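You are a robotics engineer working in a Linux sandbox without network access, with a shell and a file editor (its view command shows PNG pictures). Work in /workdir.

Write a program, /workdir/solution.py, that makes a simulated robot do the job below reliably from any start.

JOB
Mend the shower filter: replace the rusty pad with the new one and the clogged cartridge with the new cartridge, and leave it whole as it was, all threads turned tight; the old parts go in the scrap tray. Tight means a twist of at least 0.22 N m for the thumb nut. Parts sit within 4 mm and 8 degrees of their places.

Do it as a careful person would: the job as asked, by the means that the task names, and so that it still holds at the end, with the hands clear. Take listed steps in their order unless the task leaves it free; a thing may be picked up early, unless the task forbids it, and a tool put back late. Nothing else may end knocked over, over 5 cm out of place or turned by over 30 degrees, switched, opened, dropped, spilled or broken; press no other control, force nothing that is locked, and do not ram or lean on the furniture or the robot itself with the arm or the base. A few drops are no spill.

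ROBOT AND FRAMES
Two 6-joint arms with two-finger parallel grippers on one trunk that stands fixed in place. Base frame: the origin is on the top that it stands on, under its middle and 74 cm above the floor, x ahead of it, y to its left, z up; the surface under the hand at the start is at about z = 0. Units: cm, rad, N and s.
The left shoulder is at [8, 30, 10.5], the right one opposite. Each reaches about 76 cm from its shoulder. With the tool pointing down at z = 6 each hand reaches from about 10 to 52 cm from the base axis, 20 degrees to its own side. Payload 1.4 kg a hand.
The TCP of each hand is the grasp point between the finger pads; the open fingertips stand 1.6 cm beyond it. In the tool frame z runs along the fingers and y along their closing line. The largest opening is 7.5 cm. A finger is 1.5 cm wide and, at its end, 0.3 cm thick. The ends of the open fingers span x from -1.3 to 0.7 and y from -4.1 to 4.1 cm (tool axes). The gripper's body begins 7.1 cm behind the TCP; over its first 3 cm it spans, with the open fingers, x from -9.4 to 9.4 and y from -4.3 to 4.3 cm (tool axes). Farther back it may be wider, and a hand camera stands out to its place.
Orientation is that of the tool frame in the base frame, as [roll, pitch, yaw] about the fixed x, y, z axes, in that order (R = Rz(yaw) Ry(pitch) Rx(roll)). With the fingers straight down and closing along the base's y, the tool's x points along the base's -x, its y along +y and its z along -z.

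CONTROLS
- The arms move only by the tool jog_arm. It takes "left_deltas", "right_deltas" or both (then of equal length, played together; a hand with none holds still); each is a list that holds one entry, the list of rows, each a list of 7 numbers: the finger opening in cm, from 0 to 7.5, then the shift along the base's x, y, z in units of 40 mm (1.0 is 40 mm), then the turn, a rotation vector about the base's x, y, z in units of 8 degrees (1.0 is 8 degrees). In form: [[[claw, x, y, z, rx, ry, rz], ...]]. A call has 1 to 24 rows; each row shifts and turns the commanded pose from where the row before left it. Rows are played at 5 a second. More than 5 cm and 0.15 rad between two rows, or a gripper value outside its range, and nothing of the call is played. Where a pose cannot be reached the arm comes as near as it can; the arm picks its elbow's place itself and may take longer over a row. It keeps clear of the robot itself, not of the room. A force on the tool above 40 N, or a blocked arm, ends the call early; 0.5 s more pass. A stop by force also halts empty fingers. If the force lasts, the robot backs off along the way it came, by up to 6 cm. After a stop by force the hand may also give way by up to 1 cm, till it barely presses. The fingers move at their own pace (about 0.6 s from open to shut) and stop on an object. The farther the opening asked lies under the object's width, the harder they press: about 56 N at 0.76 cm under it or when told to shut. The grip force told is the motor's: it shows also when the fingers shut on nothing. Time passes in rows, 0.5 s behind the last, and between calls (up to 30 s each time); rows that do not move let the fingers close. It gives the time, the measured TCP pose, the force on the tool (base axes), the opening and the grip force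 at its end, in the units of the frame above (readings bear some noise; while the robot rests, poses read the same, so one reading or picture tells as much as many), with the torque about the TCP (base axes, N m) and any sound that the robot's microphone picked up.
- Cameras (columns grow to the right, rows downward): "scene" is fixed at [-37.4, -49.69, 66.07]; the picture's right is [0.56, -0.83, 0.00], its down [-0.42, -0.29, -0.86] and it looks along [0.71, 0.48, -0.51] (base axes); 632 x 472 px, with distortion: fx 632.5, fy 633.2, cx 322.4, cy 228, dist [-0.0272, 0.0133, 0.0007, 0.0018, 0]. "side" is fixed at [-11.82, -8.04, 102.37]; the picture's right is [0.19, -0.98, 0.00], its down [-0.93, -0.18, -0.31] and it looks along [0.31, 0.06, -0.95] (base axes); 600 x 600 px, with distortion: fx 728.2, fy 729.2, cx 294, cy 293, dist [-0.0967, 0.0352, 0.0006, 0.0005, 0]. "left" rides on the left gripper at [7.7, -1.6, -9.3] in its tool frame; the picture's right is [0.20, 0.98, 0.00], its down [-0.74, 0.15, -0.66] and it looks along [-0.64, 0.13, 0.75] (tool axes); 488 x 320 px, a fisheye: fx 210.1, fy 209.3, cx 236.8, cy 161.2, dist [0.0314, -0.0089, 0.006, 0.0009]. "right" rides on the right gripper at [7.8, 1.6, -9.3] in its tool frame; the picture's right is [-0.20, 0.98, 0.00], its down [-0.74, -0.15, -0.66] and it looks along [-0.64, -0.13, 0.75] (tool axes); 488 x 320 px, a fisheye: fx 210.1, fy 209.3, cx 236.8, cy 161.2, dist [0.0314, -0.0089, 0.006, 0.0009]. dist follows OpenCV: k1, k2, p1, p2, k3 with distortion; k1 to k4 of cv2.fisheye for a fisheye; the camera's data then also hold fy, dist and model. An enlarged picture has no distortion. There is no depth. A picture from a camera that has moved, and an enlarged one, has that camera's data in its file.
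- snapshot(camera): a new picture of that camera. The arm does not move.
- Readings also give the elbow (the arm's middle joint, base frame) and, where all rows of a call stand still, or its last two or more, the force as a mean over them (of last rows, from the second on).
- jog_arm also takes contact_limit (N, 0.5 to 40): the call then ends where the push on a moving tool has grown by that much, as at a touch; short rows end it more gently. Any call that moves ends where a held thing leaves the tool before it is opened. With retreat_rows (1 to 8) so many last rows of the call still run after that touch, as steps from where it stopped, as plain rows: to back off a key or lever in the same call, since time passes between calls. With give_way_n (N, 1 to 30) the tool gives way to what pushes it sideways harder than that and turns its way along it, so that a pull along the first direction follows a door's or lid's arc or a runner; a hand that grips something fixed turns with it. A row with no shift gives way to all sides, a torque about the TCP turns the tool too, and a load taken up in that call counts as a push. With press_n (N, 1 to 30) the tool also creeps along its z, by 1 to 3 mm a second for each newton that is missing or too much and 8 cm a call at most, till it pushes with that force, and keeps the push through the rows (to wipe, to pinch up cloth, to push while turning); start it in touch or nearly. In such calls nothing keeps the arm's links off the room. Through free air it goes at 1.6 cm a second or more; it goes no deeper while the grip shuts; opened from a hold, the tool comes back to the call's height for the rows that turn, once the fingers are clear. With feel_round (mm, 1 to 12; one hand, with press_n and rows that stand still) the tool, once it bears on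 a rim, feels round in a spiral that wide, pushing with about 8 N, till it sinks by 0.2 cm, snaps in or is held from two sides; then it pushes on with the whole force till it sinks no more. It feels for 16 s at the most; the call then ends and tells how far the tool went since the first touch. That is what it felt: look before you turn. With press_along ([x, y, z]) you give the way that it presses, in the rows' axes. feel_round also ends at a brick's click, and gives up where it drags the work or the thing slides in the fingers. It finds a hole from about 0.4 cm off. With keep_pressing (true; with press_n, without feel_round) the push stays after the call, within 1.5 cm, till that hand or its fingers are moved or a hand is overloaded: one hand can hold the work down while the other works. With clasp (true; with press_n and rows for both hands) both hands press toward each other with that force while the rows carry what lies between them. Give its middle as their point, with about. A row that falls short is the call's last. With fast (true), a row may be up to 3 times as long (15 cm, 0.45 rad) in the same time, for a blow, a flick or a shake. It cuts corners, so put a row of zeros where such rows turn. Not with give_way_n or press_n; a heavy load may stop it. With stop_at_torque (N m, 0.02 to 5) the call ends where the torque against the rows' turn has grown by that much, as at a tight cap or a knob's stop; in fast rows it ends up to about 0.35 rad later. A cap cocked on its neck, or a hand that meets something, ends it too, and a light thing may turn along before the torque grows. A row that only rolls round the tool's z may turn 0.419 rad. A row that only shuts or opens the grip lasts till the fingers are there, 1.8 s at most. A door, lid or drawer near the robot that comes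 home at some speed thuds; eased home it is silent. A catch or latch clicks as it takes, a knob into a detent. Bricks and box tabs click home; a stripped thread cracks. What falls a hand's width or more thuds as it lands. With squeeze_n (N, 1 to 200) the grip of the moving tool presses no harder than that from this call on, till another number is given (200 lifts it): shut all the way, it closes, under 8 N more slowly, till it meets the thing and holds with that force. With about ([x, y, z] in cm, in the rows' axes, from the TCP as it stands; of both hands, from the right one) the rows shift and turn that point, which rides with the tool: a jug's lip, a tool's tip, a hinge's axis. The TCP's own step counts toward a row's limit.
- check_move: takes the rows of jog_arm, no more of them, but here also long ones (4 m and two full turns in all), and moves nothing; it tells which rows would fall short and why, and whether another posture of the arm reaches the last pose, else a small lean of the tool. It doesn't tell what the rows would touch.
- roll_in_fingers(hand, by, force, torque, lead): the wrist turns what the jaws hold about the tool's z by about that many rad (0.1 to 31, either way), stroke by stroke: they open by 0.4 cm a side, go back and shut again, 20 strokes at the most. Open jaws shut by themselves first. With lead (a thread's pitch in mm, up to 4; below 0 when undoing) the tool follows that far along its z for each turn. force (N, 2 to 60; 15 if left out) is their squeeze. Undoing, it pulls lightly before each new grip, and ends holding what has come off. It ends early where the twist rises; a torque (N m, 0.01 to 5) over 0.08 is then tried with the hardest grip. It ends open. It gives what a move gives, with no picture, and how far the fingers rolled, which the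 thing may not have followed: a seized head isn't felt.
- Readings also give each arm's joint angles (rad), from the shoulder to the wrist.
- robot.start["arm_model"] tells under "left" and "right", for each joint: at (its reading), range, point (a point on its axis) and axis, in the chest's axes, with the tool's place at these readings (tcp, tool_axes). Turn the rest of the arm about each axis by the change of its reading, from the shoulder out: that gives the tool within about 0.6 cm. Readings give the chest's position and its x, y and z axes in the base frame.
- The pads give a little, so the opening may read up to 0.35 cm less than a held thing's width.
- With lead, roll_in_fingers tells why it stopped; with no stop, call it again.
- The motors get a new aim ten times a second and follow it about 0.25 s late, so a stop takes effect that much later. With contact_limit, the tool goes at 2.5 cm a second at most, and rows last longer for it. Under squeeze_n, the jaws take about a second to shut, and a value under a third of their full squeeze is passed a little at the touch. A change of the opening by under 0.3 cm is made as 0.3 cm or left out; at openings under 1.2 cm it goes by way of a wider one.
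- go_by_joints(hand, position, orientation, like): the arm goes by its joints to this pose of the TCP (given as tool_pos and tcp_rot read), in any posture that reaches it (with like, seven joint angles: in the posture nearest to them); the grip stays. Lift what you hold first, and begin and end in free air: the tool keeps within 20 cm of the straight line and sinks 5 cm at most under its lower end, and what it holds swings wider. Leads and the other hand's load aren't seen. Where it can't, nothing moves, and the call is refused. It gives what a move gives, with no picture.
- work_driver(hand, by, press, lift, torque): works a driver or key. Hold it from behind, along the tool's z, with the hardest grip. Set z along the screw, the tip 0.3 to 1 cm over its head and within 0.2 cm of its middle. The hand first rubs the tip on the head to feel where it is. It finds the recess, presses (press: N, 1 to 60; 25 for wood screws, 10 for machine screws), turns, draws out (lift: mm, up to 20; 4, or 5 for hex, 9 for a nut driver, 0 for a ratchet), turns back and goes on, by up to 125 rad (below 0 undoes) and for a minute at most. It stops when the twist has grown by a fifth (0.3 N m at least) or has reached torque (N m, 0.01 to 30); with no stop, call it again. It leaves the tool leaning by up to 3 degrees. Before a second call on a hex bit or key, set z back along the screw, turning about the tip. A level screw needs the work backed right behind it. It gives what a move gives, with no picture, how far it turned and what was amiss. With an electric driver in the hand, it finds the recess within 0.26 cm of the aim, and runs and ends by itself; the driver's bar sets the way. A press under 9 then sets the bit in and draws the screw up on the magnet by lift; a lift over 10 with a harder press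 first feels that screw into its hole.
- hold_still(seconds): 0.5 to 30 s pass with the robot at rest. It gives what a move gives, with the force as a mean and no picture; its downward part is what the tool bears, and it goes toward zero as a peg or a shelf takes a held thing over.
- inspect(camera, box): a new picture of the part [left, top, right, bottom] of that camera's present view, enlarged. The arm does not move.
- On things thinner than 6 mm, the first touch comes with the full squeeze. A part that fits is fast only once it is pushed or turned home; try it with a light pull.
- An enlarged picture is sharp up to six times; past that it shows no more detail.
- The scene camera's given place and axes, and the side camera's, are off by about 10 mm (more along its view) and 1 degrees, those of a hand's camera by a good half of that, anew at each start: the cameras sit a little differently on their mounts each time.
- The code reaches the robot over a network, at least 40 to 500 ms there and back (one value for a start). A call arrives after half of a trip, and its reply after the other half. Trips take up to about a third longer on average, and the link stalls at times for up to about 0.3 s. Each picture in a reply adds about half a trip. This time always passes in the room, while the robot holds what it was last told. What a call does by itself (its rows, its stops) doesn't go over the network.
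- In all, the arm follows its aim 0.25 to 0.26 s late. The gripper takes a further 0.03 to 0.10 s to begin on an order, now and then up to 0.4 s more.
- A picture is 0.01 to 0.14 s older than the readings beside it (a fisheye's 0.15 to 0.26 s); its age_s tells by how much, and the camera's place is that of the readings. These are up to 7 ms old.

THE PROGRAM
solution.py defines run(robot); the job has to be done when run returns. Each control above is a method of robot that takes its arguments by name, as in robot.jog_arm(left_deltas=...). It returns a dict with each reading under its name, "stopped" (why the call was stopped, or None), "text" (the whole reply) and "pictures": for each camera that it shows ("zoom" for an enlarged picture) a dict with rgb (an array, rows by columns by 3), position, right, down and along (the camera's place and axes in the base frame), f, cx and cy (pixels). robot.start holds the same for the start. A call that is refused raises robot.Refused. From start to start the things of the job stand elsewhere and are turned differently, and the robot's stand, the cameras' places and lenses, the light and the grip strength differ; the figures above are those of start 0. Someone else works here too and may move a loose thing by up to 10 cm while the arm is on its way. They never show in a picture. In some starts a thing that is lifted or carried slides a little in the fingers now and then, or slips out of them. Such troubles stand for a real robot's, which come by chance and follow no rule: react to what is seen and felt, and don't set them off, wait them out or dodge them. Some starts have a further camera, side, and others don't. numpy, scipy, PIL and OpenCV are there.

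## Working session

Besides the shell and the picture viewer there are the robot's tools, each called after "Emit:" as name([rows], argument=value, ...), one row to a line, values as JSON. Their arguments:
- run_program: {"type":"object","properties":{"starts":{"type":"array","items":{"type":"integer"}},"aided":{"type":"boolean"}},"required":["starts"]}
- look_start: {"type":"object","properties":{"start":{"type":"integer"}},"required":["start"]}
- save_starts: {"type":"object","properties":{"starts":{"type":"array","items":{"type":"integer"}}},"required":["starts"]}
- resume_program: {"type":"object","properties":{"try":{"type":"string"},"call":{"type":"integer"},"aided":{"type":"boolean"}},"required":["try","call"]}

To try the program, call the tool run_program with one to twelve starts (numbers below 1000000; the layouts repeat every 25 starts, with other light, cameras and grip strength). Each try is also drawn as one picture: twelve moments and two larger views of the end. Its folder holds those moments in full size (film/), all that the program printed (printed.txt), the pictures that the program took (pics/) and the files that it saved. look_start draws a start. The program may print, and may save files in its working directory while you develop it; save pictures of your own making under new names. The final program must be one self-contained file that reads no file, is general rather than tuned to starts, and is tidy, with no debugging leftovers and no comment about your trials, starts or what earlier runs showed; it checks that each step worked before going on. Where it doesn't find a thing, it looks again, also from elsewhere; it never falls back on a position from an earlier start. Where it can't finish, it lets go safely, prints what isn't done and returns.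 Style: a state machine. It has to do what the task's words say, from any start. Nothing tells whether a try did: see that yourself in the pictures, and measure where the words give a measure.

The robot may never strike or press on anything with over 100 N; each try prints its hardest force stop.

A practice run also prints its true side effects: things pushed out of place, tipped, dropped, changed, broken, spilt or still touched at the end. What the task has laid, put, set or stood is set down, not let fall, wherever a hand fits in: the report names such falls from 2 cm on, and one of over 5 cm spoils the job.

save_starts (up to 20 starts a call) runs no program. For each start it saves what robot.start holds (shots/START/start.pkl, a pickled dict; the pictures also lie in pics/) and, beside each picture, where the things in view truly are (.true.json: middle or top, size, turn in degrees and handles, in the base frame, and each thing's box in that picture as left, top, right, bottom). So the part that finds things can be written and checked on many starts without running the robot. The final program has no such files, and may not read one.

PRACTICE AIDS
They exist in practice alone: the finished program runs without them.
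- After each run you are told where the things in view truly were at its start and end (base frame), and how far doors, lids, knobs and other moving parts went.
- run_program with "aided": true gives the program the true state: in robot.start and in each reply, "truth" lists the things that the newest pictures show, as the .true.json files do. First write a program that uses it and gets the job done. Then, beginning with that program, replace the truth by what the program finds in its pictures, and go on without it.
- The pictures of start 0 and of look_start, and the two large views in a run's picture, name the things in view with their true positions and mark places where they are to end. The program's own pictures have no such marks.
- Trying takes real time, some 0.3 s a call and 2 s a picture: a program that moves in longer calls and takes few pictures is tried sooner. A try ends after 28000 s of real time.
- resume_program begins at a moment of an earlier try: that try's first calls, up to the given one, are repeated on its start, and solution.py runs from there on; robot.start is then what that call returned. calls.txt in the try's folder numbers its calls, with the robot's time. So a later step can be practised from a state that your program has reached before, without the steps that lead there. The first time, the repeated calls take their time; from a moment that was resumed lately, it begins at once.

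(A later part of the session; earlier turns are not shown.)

View /workdir/view/a.png

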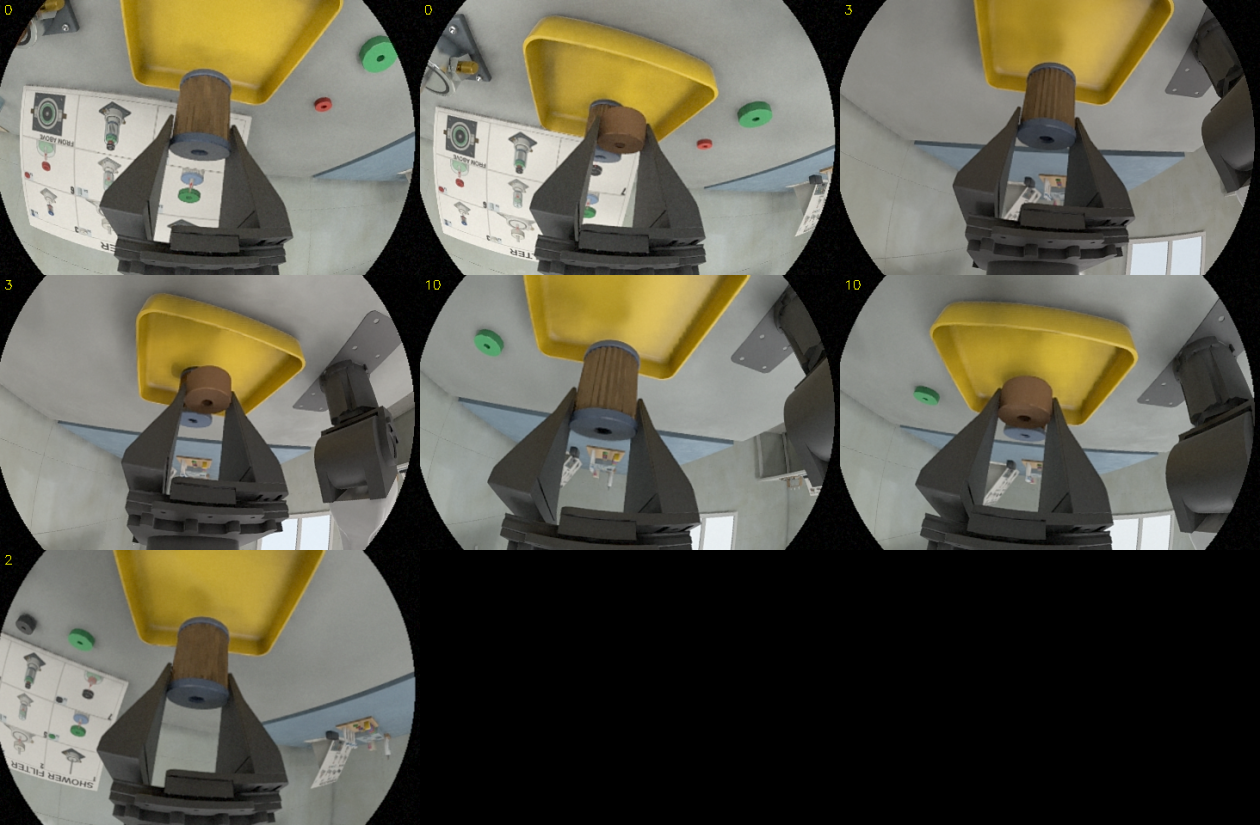

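```bash
cd /workdir/dev; wc -l src/*.py; cat src/10_head.py src/20_kin.py src/30_cam.py
```

```text
   66 src/10_head.py
  134 src/20_kin.py
  298 src/30_cam.py
  118 src/40_models.py
   98 src/50_room.py
  274 src/60_arm.py
  326 src/65_bench.py
  144 src/70_plan.py
  352 src/80_job.py
 1810 total
"""Mends the shower filter: strips the rod, scraps the old pad and cartridge, rebuilds it with the new ones.

All lengths are in cm. The joint readings are corrected by a model that is fitted to the hand cameras' views of
the filter; every part is found again just before it is taken, and measured in the fingers before it is threaded.
"""
from dataclasses import dataclass

import cv2
import numpy as np
from scipy.sparse.csgraph import dijkstra
from scipy.spatial.transform import Rotation

UP = np.array([0.0, 0.0, 1.0])
deg = np.radians


class Trouble(Exception):
    """A step did not work."""


def turn(vector):
    vector = np.array(vector, float)
    return Rotation.from_rotvec(vector.reshape(-1, 3)).as_matrix().reshape(vector.shape + (3,))


def turn_of(matrix):
    return Rotation.from_matrix(matrix).as_rotvec()


def about_z(angle):
    return turn(np.multiply.outer(angle, UP))


def heading(vector):
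    return np.arctan2(vector[..., 1], vector[..., 0])


def length(vector):
    return np.linalg.norm(vector, axis=-1)


def unit(vector):
    return vector / (length(vector)[..., None] + 1e-12)


def wrap(angle):
    return (angle + np.pi) % (2 * np.pi) - np.pi


def at_height(point, z):
    return np.array([point[0], point[1], z])


def apply(rot, vector):
    return (rot @ vector[..., None])[..., 0]


def inverse(rot):
    return np.swapaxes(rot, -1, -2)


def small_turn(rot):
    """The turn vector of a small rotation, quickly."""
    return 0.5 * (rot - inverse(rot))[..., [2, 0, 1], [1, 2, 0]]


# ---------------------------------------------------------------- kinematics and their calibration

JOINTS = [0, 1, 3, 4, 5, 6]
DOWN = np.diag([-1.0, 1.0, -1.0])


def tool_rot(yaw, tilt, lean=0.0):
    """The fingers point down; a negative tilt swings them away from the camera's side, lean swings them sideways."""
    return about_z(yaw) @ DOWN @ turn(np.multiply.outer(tilt, [0, 1, 0])) @ turn(np.multiply.outer(lean, [1, 0, 0]))


class Chain:
    """An arm's six joints, as the robot's own model has them."""

    def __init__(self, start, side):
        model, chest, axes = start["arm_model"][side], np.array(start["chest position"]), np.array(start["chest axes"])
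        self.zero = np.array(model["at"])[JOINTS]
        self.low, self.high = np.array(model["range"])[JOINTS].T + [[0.035], [-0.035]]
        self.points = np.array(model["point"])[JOINTS] @ axes + chest
        self.axes = unit(np.array(model["axis"])[JOINTS] @ axes)
        self.crossing = np.cross(np.eye(3), self.axes[:, None])
        self.tcp = np.array(model["tcp"]) @ axes + chest
        self.tool = Rotation.from_matrix((np.array(model["tool_axes"]) @ axes).T).as_matrix()

    def walk(self, q):
        """The tool's position and rotation, and the joints' points and axes."""
        rot, shift = np.broadcast_to(np.eye(3), q.shape[:-1] + (3, 3)), np.zeros(q.shape[:-1] + (3,))
        points, axes = [], []
        for j, crossing in enumerate(self.crossing):
            points.append(rot @ self.points[j] + shift)
            axes.append(rot @ self.axes[j])
            angle = (q[..., j] - self.zero[j])[..., None, None]
            rot = rot @ (np.eye(3) + np.sin(angle) * crossing + (1 - np.cos(angle)) * (crossing @ crossing))
            shift = points[-1] - rot @ self.points[j]
        return rot @ self.tcp + shift, rot @ self.tool, np.stack(points, -2), np.stack(axes, -2)

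    def margin(self, q):
        return np.minimum(q - self.low, self.high - q).min(-1)


def solve_joints(walk, pos, rot, q):
    """The joint angles near q at which walk gives these poses, and whether it does."""
    for _ in range(16):
        at, facing, points, axes = walk(q)
        miss = np.concatenate([pos - at, 20 * small_turn(rot @ inverse(facing))], -1)
        if np.abs(miss).max() < 2e-3:
            break
        slopes = np.concatenate([np.cross(axes, at[..., None, :] - points), 20 * axes], -1)
        step = np.linalg.solve(slopes @ inverse(slopes) + 0.1 * np.eye(6), slopes @ miss[..., None])[..., 0]
        q = q + step / np.maximum(1, np.abs(step).max(-1, keepdims=True) / 0.35)
    return q, (np.abs(miss).max(-1) < 0.02) & ((rot * facing).sum((-1, -2)) > 2)


@dataclass
class Sighting:
    """The pose of the filter, or of the arm's own fingers, in a hand camera's frame."""
    q: np.ndarray
    slack: np.ndarray
    rot: np.ndarray
    pos: np.ndarray
    weight: np.ndarray
    of_fingers: bool


class Calibration:
    """Where tool and hand camera truly are at given joint readings.

    Its values are the camera's turn and shift on its mount, the shift of the arm's foot, and for each joint its
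    offset, its backlash and the two parts of its encoder's wobble.
    """
    SPREAD = np.repeat([0.008, 0.5, 0.9, 0.045, 0.045, 0.003, 0.003] + [0.012] * 4, 3)

    def __init__(self, chain, eye, axes):
        self.chain, self.eye, self.axes = chain, eye, axes
        self.values, self.sightings = np.zeros(len(self.SPREAD)), []

    def walk(self, q, slack=0.0, values=None):
        values = self.values if values is None else values
        foot, offset, backlash, sine, cosine = np.split(values, [6, 9, 15, 21, 27], -1)[1:]
        pos, rot, points, axes = self.chain.walk(q + offset + backlash * slack + sine * np.sin(q) + cosine * np.cos(q))
        return pos + foot, rot, points + foot[..., None, :], axes

    def foot_shift(self):
        return self.values[6:9]

    def count(self):
        return sum(not sighting.of_fingers for sighting in self.sightings)

    def mount(self, values=None):
        """The camera's place and axes in the tool's frame."""
        values = self.values if values is None else values
        return self.eye + values[..., 3:6], self.axes @ turn(-values[..., :3])

    def misses(self, sighting, values, site):
        """How far a sighting lies from what these values and the filter's site (x, y, yaw) foretell."""
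        eye, axes = self.mount(values)
        if sighting.of_fingers:
            rot, pos = axes, apply(axes, -eye)
        else:
            at, facing = self.walk(sighting.q, sighting.slack, values)[:2]
            axes = axes @ inverse(facing)
            rot, pos = axes @ about_z(site[..., 2]), apply(axes, site * [1, 1, 0] - at - apply(facing, eye))
        return np.concatenate([small_turn(rot @ sighting.rot.T), pos - sighting.pos], -1)

    def add(self, q, slack, view, fit, of_fingers=False):
        both, pos = np.kron(np.eye(2), view.axes), view.axes @ (fit.pos - view.eye)
        information = both @ fit.information @ both.T
        lever = np.block([[np.eye(3), np.zeros((3, 3))], [np.cross(pos, np.eye(3)), np.eye(3)]])
        floor = lever @ np.diag(np.repeat([0.001, 0.03], 3) ** 2) @ lever.T
        weight = information @ np.linalg.inv(np.eye(6) + floor @ information)
        self.sightings.append(Sighting(q, slack, view.axes @ fit.rot, pos, weight, of_fingers))


def calibrate(calibrations, site, site_spread):
    """Fits the arms' values, and the filter's site within its spread, to all sightings; returns the site."""
    spread = np.concatenate([site_spread, *[c.SPREAD for c in calibrations]])
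    state = np.concatenate([np.zeros(3), *[c.values for c in calibrations]]) / spread
    trials = np.vstack([np.zeros(len(state)), 1e-3 * np.eye(len(state))])
    for step in range(7):
        information, pull = np.eye(len(state)), state.copy()
        values = (state + trials) * spread
        for calibration, own in zip(calibrations, np.split(values[:, 3:], len(calibrations), 1)):
            for sighting in calibration.sightings:
                misses = calibration.misses(sighting, own, site + values[:, :3])
                slopes = (misses[1:] - misses[0]) * 1e3
                doubt = 1 + misses[0] @ sighting.weight @ misses[0] / 25 * (step > 1)
                information += slopes @ sighting.weight @ slopes.T / doubt
                pull += slopes @ sighting.weight @ misses[0] / doubt
        state = state - np.linalg.solve(information, pull)
    for calibration, own in zip(calibrations, np.split((state * spread)[3:], len(calibrations))):
        calibration.values = own
    return site + (state * spread)[:3]


# ---------------------------------------------------------------- pictures

# Weights of red, green and blue in which a thing stands out from its background.
CHANNELS = {"dark": [-1 / 3] * 3, "bright": [1 / 3] * 3, "red": [1, -0.5, -0.5], "green": [-0.7, 1, -0.3],
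            "blue": [-0.7, -0.3, 1], "slate": [-0.7, -0.3, 0.3], "yellow": [0.5, 0.5, -1], "rust": [1, 0, -1],
            "tint": [-1, 0.3, 0.7], "paper": [1 / 3] * 3}


class View:
    """A picture with its lens and its camera's place; the rows of axes are right, down and along."""

    def __init__(self, picture, eye=None, axes=None):
        self.lens = picture
        self.rgb = picture["rgb"].astype(np.float32)
        self.eye = np.array(picture["position"], float) if eye is None else eye
        self.axes = np.array([picture[k] for k in ("right", "down", "along")]) if axes is None else axes
        self.f = picture["f"]
        self.blocked = lambda points: np.zeros(points.shape[:-1], bool)
        self.clear = np.ones(self.rgb.shape[:2], np.uint8)
        self._channels = {}
        if picture.get("model") == "fisheye":
            rows, columns = self.clear.shape
            self.clear = cv2.circle(0 * self.clear, (columns // 2, rows // 2), int(0.48 * columns), 1, -1)

    def project(self, points):
        lens, d = self.lens, (points - self.eye) @ self.axes.T
        if lens.get("model") == "fisheye":
            r = np.hypot(d[..., 0], d[..., 1]) + 1e-9
            a = np.arctan2(r, d[..., 2])
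            scale = a * np.polyval([*lens["dist"][::-1], 1], np.minimum(a, 1.5) ** 2) / r
            x, y = d[..., 0] * scale, d[..., 1] * scale
        else:
            depth = np.maximum(d[..., 2], 0.01)
            x, y = d[..., 0] / depth, d[..., 1] / depth
            if "dist" in lens:
                k1, k2, p1, p2, k3 = lens["dist"]
                r2 = np.minimum(x * x + y * y, 1.0)
                g = 1 + k1 * r2 + k2 * r2 ** 2 + k3 * r2 ** 3
                x, y = x * g + 2 * p1 * x * y + p2 * (r2 + 2 * x * x), y * g + p1 * (r2 + 2 * y * y) + 2 * p2 * x * y
        return np.stack([lens["cx"] + self.f * x, lens["cy"] + lens.get("fy", self.f) * y], -1)

    def shows(self, pixels, border=3):
        last = np.array(self.clear.shape[::-1]) - 1
        cells = np.clip(pixels, 0, last).astype(int)
        return ((pixels > border) & (pixels < last - border)).all(-1) & (self.clear[cells[..., 1], cells[..., 0]] > 0)

    def mask_hand(self):
        """Leaves out the pixels in which the hand hides what lies far off."""
        across, down = np.mgrid[-1.3:1.3:0.01, -0.5:1:0.01]
        rays = np.stack([np.sin(across) * np.cos(down), np.sin(down), np.cos(across) * np.cos(down)], -1)
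        points = self.eye + 50 * rays @ self.axes
        for pixel in self.project(points[self.blocked(points)]).astype(int).tolist():
            cv2.circle(self.clear, pixel, 5, 0, -1)
        return self

    def channel(self, name, blur=0.9):
        if (name, blur) not in self._channels:
            image = self.rgb if name == "any" else self.rgb @ np.array(CHANNELS[name], np.float32)
            if name == "tint":
                image *= 150 / (self.rgb.mean(-1) + 25)
            elif name == "paper":
                image = 100 * np.maximum(image / self.table_level(), 1.1)
            self._channels[name, blur] = cv2.GaussianBlur(image, (0, 0), blur)
        return self._channels[name, blur]

    def sample(self, name, pixels, blur=0.9):
        flat = pixels.reshape(-1, 2).astype(np.float32)
        grid = np.resize(flat, (-(-len(flat) // 1024), 1024, 2))
        values = cv2.remap(self.channel(name, blur), grid, None, cv2.INTER_LINEAR, borderMode=cv2.BORDER_REPLICATE)
        return values.reshape(-1, *values.shape[2:])[:len(flat)].reshape(pixels.shape[:-1] + values.shape[2:])

    def table_level(self):
        """How bright the table is."""
        pixels = self.project(np.mgrid[0:45, -45:45, 0:1].reshape(3, -1).T.astype(float))
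        return float(np.median(self.sample("bright", pixels[self.shows(pixels)])))


@dataclass
class Edges:
    """Points on a model's edges with their directions; the model's side is the higher one in the channel."""
    points: np.ndarray
    along: np.ndarray
    outward: np.ndarray
    channel: str
    weight: float = 1.0

    def only(self, mask):
        return Edges(self.points[mask], self.along[mask], self.outward[mask], self.channel, self.weight)

    def clear_of(self, eye, cylinders):
        """Without the points that lie behind upright cylinders (radius, bottom, top) on the model's axis."""
        seen = np.ones(len(self.points), bool)
        for cylinder in cylinders:
            seen &= ~behind_cylinder(self.points, eye, *cylinder)
        return self.only(seen)

    def in_view(self, view, rot, pos):
        """The points' pixels, and there the edge's direction and its outward normal."""
        world = self.points @ rot.T + pos
        pixels = view.project(world)
        along = unit(view.project(world + 0.01 * self.along @ rot.T) - pixels)
        normal = along[:, ::-1] * [1, -1]
        outward = view.project(world + 0.01 * self.outward @ rot.T) - pixels
        return pixels, along, normal * np.sign((outward * normal).sum(1))[:, None]


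def joined(pieces, channel, weight=1.0):
    return Edges(*(np.vstack(column) for column in zip(*pieces)), channel, weight)


def line(start, end, outward, count, inset=0.1):
    start, end = np.array(start, float), np.array(end, float)
    points = start + np.linspace(inset, 1 - inset, count)[:, None] * (end - start)
    return points, np.tile(unit(end - start), (count, 1)), np.tile(np.array(outward, float), (count, 1))


def circle(radius, z, count, sense=1):
    a = (np.arange(count) + 0.5) * 2 * np.pi / count
    radial = np.c_[np.cos(a), np.sin(a), 0 * a]
    return radius * radial + z * UP, np.cross(UP, radial), sense * radial


def behind_cylinder(points, eye, radius, bottom, top):
    ray = eye - points
    rise = np.where(np.abs(ray[..., 2]) < 1e-9, 1e-9, ray[..., 2])
    a, b = (bottom - points[..., 2]) / rise, (top - points[..., 2]) / rise
    first, last = np.maximum(np.minimum(a, b), 0), np.minimum(np.maximum(a, b), 1)
    nearest = -(points[..., :2] * ray[..., :2]).sum(-1) / ((ray[..., :2] ** 2).sum(-1) + 1e-9)
    nearest = np.clip(nearest, first, np.maximum(first, last))
    return (last > first) & (length(points[..., :2] + nearest[..., None] * ray[..., :2]) < radius)


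def outline(profile, eye, count=48, sides=5):
    """The silhouette of a convex solid of revolution with the profile (radius, z), as pieces of edges."""
    profile = np.array(profile, float)
    radial, along, _ = circle(1.0, 0.0, count)
    corners = radial[:, None] * profile[None, :, :1] + UP * profile[None, :, 1:]
    sight = np.arctan2(eye[2] - corners[..., 2], ((eye - corners) * radial[:, None]).sum(-1))
    sight = wrap(sight - sight[:, :1]) + sight[:, :1]
    pieces, each = [], np.arange(count)
    for corner, sense in ((sight.argmax(1), -1), (sight.argmin(1), 1)):
        slope = sight[each, corner] + sense * np.pi / 2
        outward = radial * np.cos(slope)[:, None] + UP * np.sin(slope)[:, None]
        points = corners[each, corner]
        good = (np.cos(slope) > 0.02) & (np.abs(np.sin(slope)) > 0.03)
        good &= ((points - UP * profile[:, 1].mean()) * outward).sum(1) > 0
        pieces.append((points[good], along[good], outward[good]))
    radius = profile[:, 0].max()
    wall = profile[profile[:, 0] == radius, 1]
    if sides and length(eye[:2]) > 1.2 * radius:
        for sense in (-1, 1):
            outward = about_z(heading(eye) + sense * np.arccos(radius / length(eye[:2])))[:, 0]
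            foot = radius * outward
            pieces.append(line(foot + wall.min() * UP, foot + wall.max() * UP, outward, sides, 0.5 / sides))
    return pieces


def edge_candidates(view, edges, pixels, along, normal, reach):
    """Offsets along the normals and strengths of the four best steps in the picture near each pixel."""
    steps = np.arange(-reach - 1, reach + 1.01, 0.5)
    strip = (pixels[:, None, None] + steps[:, None, None] * normal[:, None, None]
             + 1.2 * np.arange(-2, 3)[:, None] * along[:, None, None])
    values = view.sample(edges.channel, strip).mean(2)
    drop = values[:, :-2] - values[:, 2:]
    if edges.channel == "any":
        drop = np.sqrt((drop ** 2).mean(-1))
    before, here, after = drop[:, :-2], drop[:, 1:-1], drop[:, 2:]
    peaks = np.where((here >= before) & (here > after), np.maximum(here, 0), 0)
    best = np.arange(len(pixels))[:, None], np.argsort(-peaks, 1)[:, :4]
    between = (before - after)[best] / np.minimum((before - 2 * here + after)[best], -1e-6)
    return steps[2:-2][best[1]] + 0.25 * np.clip(between, -1, 1), peaks[best]


@dataclass
class Fit:
    """A model's pose, the information on its (turn, shift), and the shares of its edges that were found."""
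    rot: np.ndarray
    pos: np.ndarray
    information: np.ndarray
    score: float = 0.0
    shares: tuple = ()
    count: int = 0

    def doubt(self):
        """How loosely the picture fixes the place of a thing that stands on the table."""
        return np.sqrt(np.trace(np.linalg.inv(self.information[2:5, 2:5] + 1e-3 * np.eye(3))[1:, 1:]))


def fit_edges(view, model, rot, pos, spread, reaches=(10, 5, 3), about=None):
    """Pulls the model's edges onto the picture's; spread is the pose's uncertainty (turn, shift) about a pose."""
    prior_rot, prior_pos = about or (rot, pos)
    prior = np.diag(np.array(spread, float) ** -2) if np.ndim(spread) == 1 else np.linalg.inv(spread)
    for reach in reaches:
        groups = []
        for edges in model(rot.T @ (view.eye - pos)):
            world = edges.points @ rot.T + pos
            edges = edges.only(view.shows(view.project(world), 4) & ~view.blocked(world))
            if len(edges.points):
                pixels, along, normal = edges.in_view(view, rot, pos)
                groups.append((edges, pixels, normal, *edge_candidates(view, edges, pixels, along, normal, reach)))
            else:
                groups.append(None)
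        if not any(groups):
            return Fit(rot, pos, np.zeros((6, 6)))
        for width in (0.5 * reach, 0.35 * reach, 0.25 * reach, max(0.7, 0.18 * reach)):
            information, pull, found = np.zeros((6, 6)), np.zeros(6), []
            for edges, pixels, normal, offsets, strengths in filter(None, groups):
                arms = edges.points @ rot.T
                now = view.project(arms + pos)
                slopes = ((view.project(arms + pos + 1e-3 * np.eye(3)[:, None]) - now) * normal).sum(-1).T * 1e3
                slopes = np.c_[np.cross(arms, slopes), slopes]
                misses = offsets - ((now - pixels) * normal).sum(1)[:, None]
                belief = strengths ** 2 / (strengths ** 2 + 2.5 ** 2) * np.exp(-0.5 * (misses / width) ** 2)
                belief *= np.sqrt(strengths / (strengths.max(1, keepdims=True) + 1e-6))
                belief /= belief.sum(1, keepdims=True) + 0.15
                weight = edges.weight / (2 * max(width, 1.0)) ** 2
                information += weight * slopes.T @ (slopes * belief.sum(1)[:, None])
                pull += weight * slopes.T @ (belief * misses).sum(1)
                found.append(belief.sum(1) > 0.5)
            away = np.r_[turn_of(rot @ prior_rot.T), pos - prior_pos]
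            step = np.linalg.solve(information + prior, pull - prior @ away)
            rot, pos = turn(step[:3]) @ rot, pos + step[3:]
    shares, hits = iter([hit.mean() for hit in found]), np.concatenate(found)
    return Fit(rot, pos, information, hits.mean(), tuple(next(shares) if g else np.nan for g in groups), len(hits))


def contrast(view, model, rots, places, eye, grain):
    """How well the model, as seen from eye in its own frame, stands out at each of many poses (0 to 1)."""
    blur = round(float(np.clip(0.6 * grain * view.f / np.median(length(places - view.eye)), 0.7, 12)), 1)
    total, weights = np.zeros(len(places)), 0.0
    for edges in model(eye):
        if not len(edges.points):
            continue
        inner, outer = (np.einsum("nij,kj->nki", rots, edges.points + s * grain * edges.outward) + places[:, None]
                        for s in (-1, 1))
        pixels = view.project(inner), view.project(outer)
        step = view.sample(edges.channel, pixels[0], blur) - view.sample(edges.channel, pixels[1], blur)
        if edges.channel == "any":
            step = np.abs(step).mean(-1)
        seen = view.shows(pixels[0]) & view.shows(pixels[1])
        if len(places) < 1000:
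            seen &= ~view.blocked(inner)
        total += edges.weight * (seen * step / (np.abs(step) + 10)).sum(1)
        weights += edges.weight * len(edges.points)
    return total / weights


def slide(view, model, rot, pos, span, deep=0.0, frame=None):
    """The position where the model stands out best, within span along two axes of a frame and deep along its third,
    which is the line of sight unless told otherwise."""
    if frame is None:
        sight = unit(pos - view.eye)
        across = unit(np.cross(sight, view.axes[1]))
        frame = np.array([across, np.cross(sight, across), sight])
    while True:
        grain = span / 8
        offsets = np.stack(np.meshgrid(*[np.linspace(-span, span, 17)] * 2, np.unique([-deep, 0, deep])), -1)
        places = pos + offsets.reshape(-1, 3) @ frame
        rots = np.broadcast_to(rot, (len(places), 3, 3))
        pos = places[contrast(view, model, rots, places, rot.T @ (view.eye - pos), grain).argmax()]
        if grain < 0.12:
            return pos
        span, deep = 2.5 * grain, deep / 2


def scan(view, model, centre, span, grain, yaws=None, least=0.15, count=4, apart=3.0):
    """The best places (score, position, yaw) of a model on the table; a round one is given no yaws."""
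    axes = [np.arange(c - s, c + s + 1e-6, grain) for c, s in zip(centre[:2], np.broadcast_to(span, 2))]
    places = np.stack(np.meshgrid(*axes, [centre[2]]), -1).reshape(-1, 3)
    if yaws is None:
        places = places[view.shows(view.project(places + UP), -20)]
    if not len(places):
        return []
    if yaws is None:
        places = places[np.argsort(length(places - view.eye))]
        angles, scores = heading(view.eye - places), []
        for band in np.array_split(np.arange(len(places)), len(places) // 1500 + 1):
            sight = view.eye - places[band[len(band) // 2]]
            eye = about_z(-heading(sight)) @ sight
            scores.append(contrast(view, model, about_z(angles[band]), places[band], eye, grain))
        scores = np.concatenate(scores)
    else:
        table = [contrast(view, model, np.broadcast_to(about_z(yaw), (len(places), 3, 3)), places,
                          about_z(-yaw) @ (view.eye - np.median(places, axis=0)), grain) for yaw in yaws]
        scores, angles = np.max(table, 0), np.array(yaws)[np.argmax(table, 0)]
    best = []
    for _ in range(count):
        i = scores.argmax()
        if scores[i] > least:
            best.append((scores[i], places[i], angles[i]))
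        scores = np.where(length(places - places[i]) < apart, -1, scores)
    return best


def in_pixels(view, pos, *sizes):
    return [max(3, round(size * view.f / length(pos - view.eye))) for size in sizes]
```

```bash
cd /workdir/dev; cat src/40_models.py src/50_room.py
```

```text
# ---------------------------------------------------------------- what the things look like

def puck(radius, bottom, top, chamfer=0.07):
    return [(radius - chamfer, bottom), (radius, bottom + chamfer), (radius, top - chamfer), (radius - chamfer, top)]


def plate_edges(eye, cylinders, count=20):
    pieces, bevel = [], 0.12
    for outward, half, side in (((1, 0, 0), 4.5, 5.0), ((-1, 0, 0), 4.5, 5.0),
                                ((0, 1, 0), 5.0, 4.5), ((0, -1, 0), 5.0, 4.5)):
        outward = np.array(outward, float)
        corner = outward * (half - bevel) + UP * (bevel if eye @ outward > half else 0.6 - bevel)
        along = np.cross(UP, outward)
        normal = unit(np.cross(along, eye - corner))
        middle = corner + bevel * normal
        pieces.append(line(middle - side * along, middle + side * along, normal, count, 0.05))
    edges = joined(pieces, "slate").clear_of(eye, [(3.75, 0.6, 4.1), *cylinders])
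    under_ports = np.abs(edges.points[:, 0] + (eye[0] - edges.points[:, 0]) * 2.0 / eye[2]) < 1.6
    return edges.only(~under_ports)


def crown_model(eye):
    """The round upper end of the whole filter: nut, ring and disc."""
    nut, ring = (1.85, 15.55, 17.0), (1.35, 14.2, 15.1)
    return [joined(outline(puck(1.77, 15.6, 16.9, 0.1), eye, 20, 2), "dark"),
            joined(outline(puck(1.3, 14.2, 15.1), eye, 20, 2), "red").clear_of(eye, [nut]),
            joined(outline(puck(2.25, 12.0, 13.2), eye, 20, 2), "green").clear_of(eye, [nut, ring])]


def whole_filter_model(eye):
    nut = (1.85, 15.55, 17.0)
    return [plate_edges(eye, [(3.0, 4.0, 14.2), nut]),
            joined(outline(puck(1.77, 15.6, 16.9, 0.1), eye, 48, 4), "dark", 0.5).clear_of(eye, []),
            joined(outline(puck(1.3, 14.2, 15.1), eye, 48, 4), "red").clear_of(eye, [nut])]


def tray_model(eye):
    pieces = []
    for quarter in range(4):
        outward, along = about_z(quarter * np.pi / 2).T[:2]
        facing = eye @ outward > 7.5
        middle = outward * (7.3 if facing else 7.5) + UP * (0.2 if facing else 2.9)
        pieces.append(line(middle - 7 * along, middle + 7 * along, unit(np.cross(along, eye - middle)), 8))
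    return [joined(pieces, "yellow")]


def leaflet_model(eye):
    """The leaflet's printed face; its own x points away from the reader."""
    a, b, c, d = (-9.65, 21, 0.1), (-9.65, -21, 0.1), (5.5, -21, 26.5), (5.5, 21, 26.5)
    return [joined([line(a, b, (-0.5, 0, -0.87), 14, 0.03), line(b, c, (0, -1, 0), 10, 0.04),
                    line(c, d, (0.5, 0, 0.87), 14, 0.03), line(d, a, (0, 1, 0), 10, 0.04)], "paper")]


def finger_model(width):
    pieces = []
    for s in (-1, 1):
        def at(x, y, z):
            return x, s * (width / 2 + y), z
        front, back, outer = at(0.514, 0.06, 1.63), at(-0.77, 0.06, 1.6), at(0.514, 0.33, 1.57)
        bend = at(0.514, 0.816, -1.125)
        pieces += [line(front, back, (0, -s, 0.3), 5), line(back, at(-3.39, 0.133, -1.5), (0, -s, 0), 14),
                   line(outer, bend, (0, s, 0), 12), line(bend, at(0.514, 2.22, -4.5), (0, s, 0), 12),
                   line(at(0.514, 0.09, 1.57), at(0.514, 0.3, 1.57), (0.3, 0, 1), 4)]
    edges = joined(pieces, "dark")
    return lambda eye: [edges]


def rim(radius, z, eye, count, near, sense=1):
    """The half of a circle that is near the eye, or far from it."""
    points, along, outward = circle(radius, z, count, sense)
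    facing = points[:, :2] @ unit(eye[:2]) / radius
    keep = facing > 0.2 if near else facing < -0.2
    return points[keep], along[keep], outward[keep]


def hole(radius, z, eye, count, channel="bright", weight=0.5):
    """A bore's mouth, which shows only from its own side."""
    edges = joined([circle(radius, z, count // 3, -1)], channel, weight)
    return edges.only(np.full(len(edges.points), eye[2] > z + 0.2 * length(eye[:2])))


def nut_model(eye, count=48):
    return [joined(outline(puck(1.77, 0.5, 1.8, 0.1), eye, count, count // 12), "dark"),
            hole(0.42, 1.75, eye, count, weight=1.0)]


def ring_model(eye, count=48):
    return [joined(outline(puck(1.3, 0, 0.9), eye, count, count // 12), "red"), hole(0.5, 0.87, eye, count, "any")]


def disc_model(eye, count=48):
    return [joined(outline(puck(2.21, 0, 1.2), eye, count, count // 12), "green"), hole(0.5, 1.17, eye, count)]


def bell_model(eye, count=48):
    top = joined(outline(puck(2.55, 0, 10.15), eye, count, 0), "tint")
    return [joined([rim(2.92, 0, eye, count, True), rim(2.5, 0, eye, count, False, -1)], "tint"),
            top.only(top.points[:, 2] > 5)]


def cartridge_model(eye, count=48):
    foot = joined(outline(puck(2.2, 0, 0.5), eye, count, 1), "blue")
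    return [joined(outline(puck(2.2, 5.5, 6.0), eye, count, 1), "blue"), hole(0.5, 5.97, eye, count),
            foot.clear_of(eye, [(2.05, 0.5, 5.5), (2.25, 5.5, 6.0)])]


def new_pad_model(eye, count=48):
    return [joined([circle(2.13, 1.97, count)], "bright"), hole(0.5, 1.97, eye, count, weight=1.0)]


def rusty_pad_model(eye, count=48):
    return [joined(outline(puck(2.15, 0, 2), eye, count, count // 12), "any"), hole(0.5, 1.97, eye, count, weight=1.0)]


def squashed(model, scale):
    return lambda eye: [Edges(e.points * scale, e.along * scale, e.outward, e.channel, e.weight) for e in model(eye)]


# ---------------------------------------------------------------- what stands in the way

@dataclass
class Post:
    """An upright cylinder that stands on the table."""
    pos: np.ndarray
    radius: float
    top: float

    def distance(self, points):
        out, above = length(points[..., :2] - self.pos[:2]) - self.radius, points[..., 2] - self.top
        return np.hypot(np.maximum(out, 0), np.maximum(above, 0)) + np.minimum(np.maximum(out, above), 0)


class Block:
    """A convex body, given in its own frame by its faces (outward normal, a point on the face)."""

    def __init__(self, faces, rot, pos):
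        normals, points = (np.array(column, float) for column in zip(*faces))
        self.normals = unit(normals) @ rot.T
        self.levels = (self.normals * (points @ rot.T + pos)).sum(1)

    def distance(self, points):
        return (points @ self.normals.T - self.levels).max(-1)

    def hides(self, points, eye):
        near, far = self.normals @ eye - self.levels, points @ self.normals.T - self.levels
        crossing = near / np.where(np.abs(near - far) < 1e-9, 1e-9, near - far)
        first = np.where(near > 0, np.where(far < 0, crossing, np.inf), 0).max(-1)
        return first < np.where((near <= 0) & (far > 0), crossing, 1).min(-1)


@dataclass
class Balls:
    centres: np.ndarray
    radii: np.ndarray

    def distance(self, points):
        return (length(points[..., None, :] - self.centres) - self.radii).min(-1)


def box(low, high, yaw, pos):
    return Block([(-axis, low) for axis in np.eye(3)] + [(axis, high) for axis in np.eye(3)], about_z(yaw), pos)


def leaflet_block(yaw, pos):
    low, high = (-10, -21.5, 0), (10, 21.5, 26.8)
    faces = [(-axis, low) for axis in np.eye(3)] + [(axis, high) for axis in np.eye(3)]
    return Block(faces + [((-26.5, 0, 15.15), low)], about_z(yaw), pos)


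def hand_blocks(width, rot, pos):
    """What may hide things from the hand's camera: the gripper's body and the two fingers."""
    body = Block([((0, 0, 1), (0, 0, -6.8)), ((1, 0, 0), (1.2, 0, 0)), ((-1, 0, 0), (-10, 0, 0)), ((0, 0, -1), (0, 0, -15)),
                  ((0, 1, 0), (0, 5.5, 0)), ((0, -1, 0), (0, -5.5, 0))], rot, pos)
    return [body] + [Block([((0, -s, 0), (0, s * width / 2, 0)), ((1, 0, 0), (0.65, 0, 0)), ((0, 0, 1), (0, 0, 1.75)),
                   ((-3.1, 0, 2.63), (-0.9, 0, 1.65)), ((0, s, 0.3), (0, s * (width / 2 + 0.42), 1.6))], rot, pos)
            for s in (-1, 1)]


def hand_balls(width, camera_y):
    """Balls (x, y, z, radius) in the tool's frame that fill fingers, gripper and camera."""
    finger = [(0.25, 0.17, 1.3, 0.33), (-0.55, 0.17, 1.3, 0.33), (0.05, 0.3, 0.1, 0.55), (-1.6, 0.3, -0.1, 0.55),
              (-0.1, 0.5, -1.5, 0.7), (-3.0, 0.6, -1.9, 0.75), (-0.5, 1.0, -3.8, 1.2), (-5.2, 1.0, -3.7, 1.2),
              (-8.3, 1.0, -4.7, 1.2)]
    balls = [(x, s * (width / 2 + y), z, radius) for x, y, z, radius in finger for s in (-1, 1)]
    balls += [(x, y, -7.7, 1.9) for x in (-1.2, -4.45, -7.7) for y in (-2.7, 0, 2.7)]
    balls += [(-4.45, 0, -12, 3.2), (-4.45, 0, -16.4, 3.8), (1, camera_y / 2, -12.4, 1.2), (4.5, camera_y, -11.8, 1.5),
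              (8.5, camera_y, -10.2, 2.4)]
    return np.array(balls)


def cheapest_path(nodes, scale, unease, blocked):
    """A chain of free straight legs from the first node to the second; legs are tested only as they are wanted."""
    points = nodes * scale
    spans = length(points[:, None] - points) + 1e-6
    costs, free = spans ** 1.1 * (1 + unease[:, None] + unease) + 2, set()
    for _ in range(120):
        totals, previous = dijkstra(costs, indices=1, return_predecessors=True)
        if not np.isfinite(totals[0]):
            return None
        path = [0]
        while path[-1] != 1:
            path.append(previous[path[-1]])
        for a, b in set(zip(path, path[1:])) - free:
            steps = np.linspace(nodes[a], nodes[b], int(spans[a, b] / 1.2) + 2)
            hits = steps[blocked(steps)]
            if len(hits):
                away = length(points - hits[len(hits) // 2] * scale)
                costs *= np.where((away[:, None] + away) ** 2 - spans ** 2 < 4 * 2.5 ** 2, 1.6, 1)
                costs[a, b] = costs[b, a] = np.inf
            else:
                free.add((a, b))
        if free >= set(zip(path, path[1:])):
            return nodes[path]
    return None
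```

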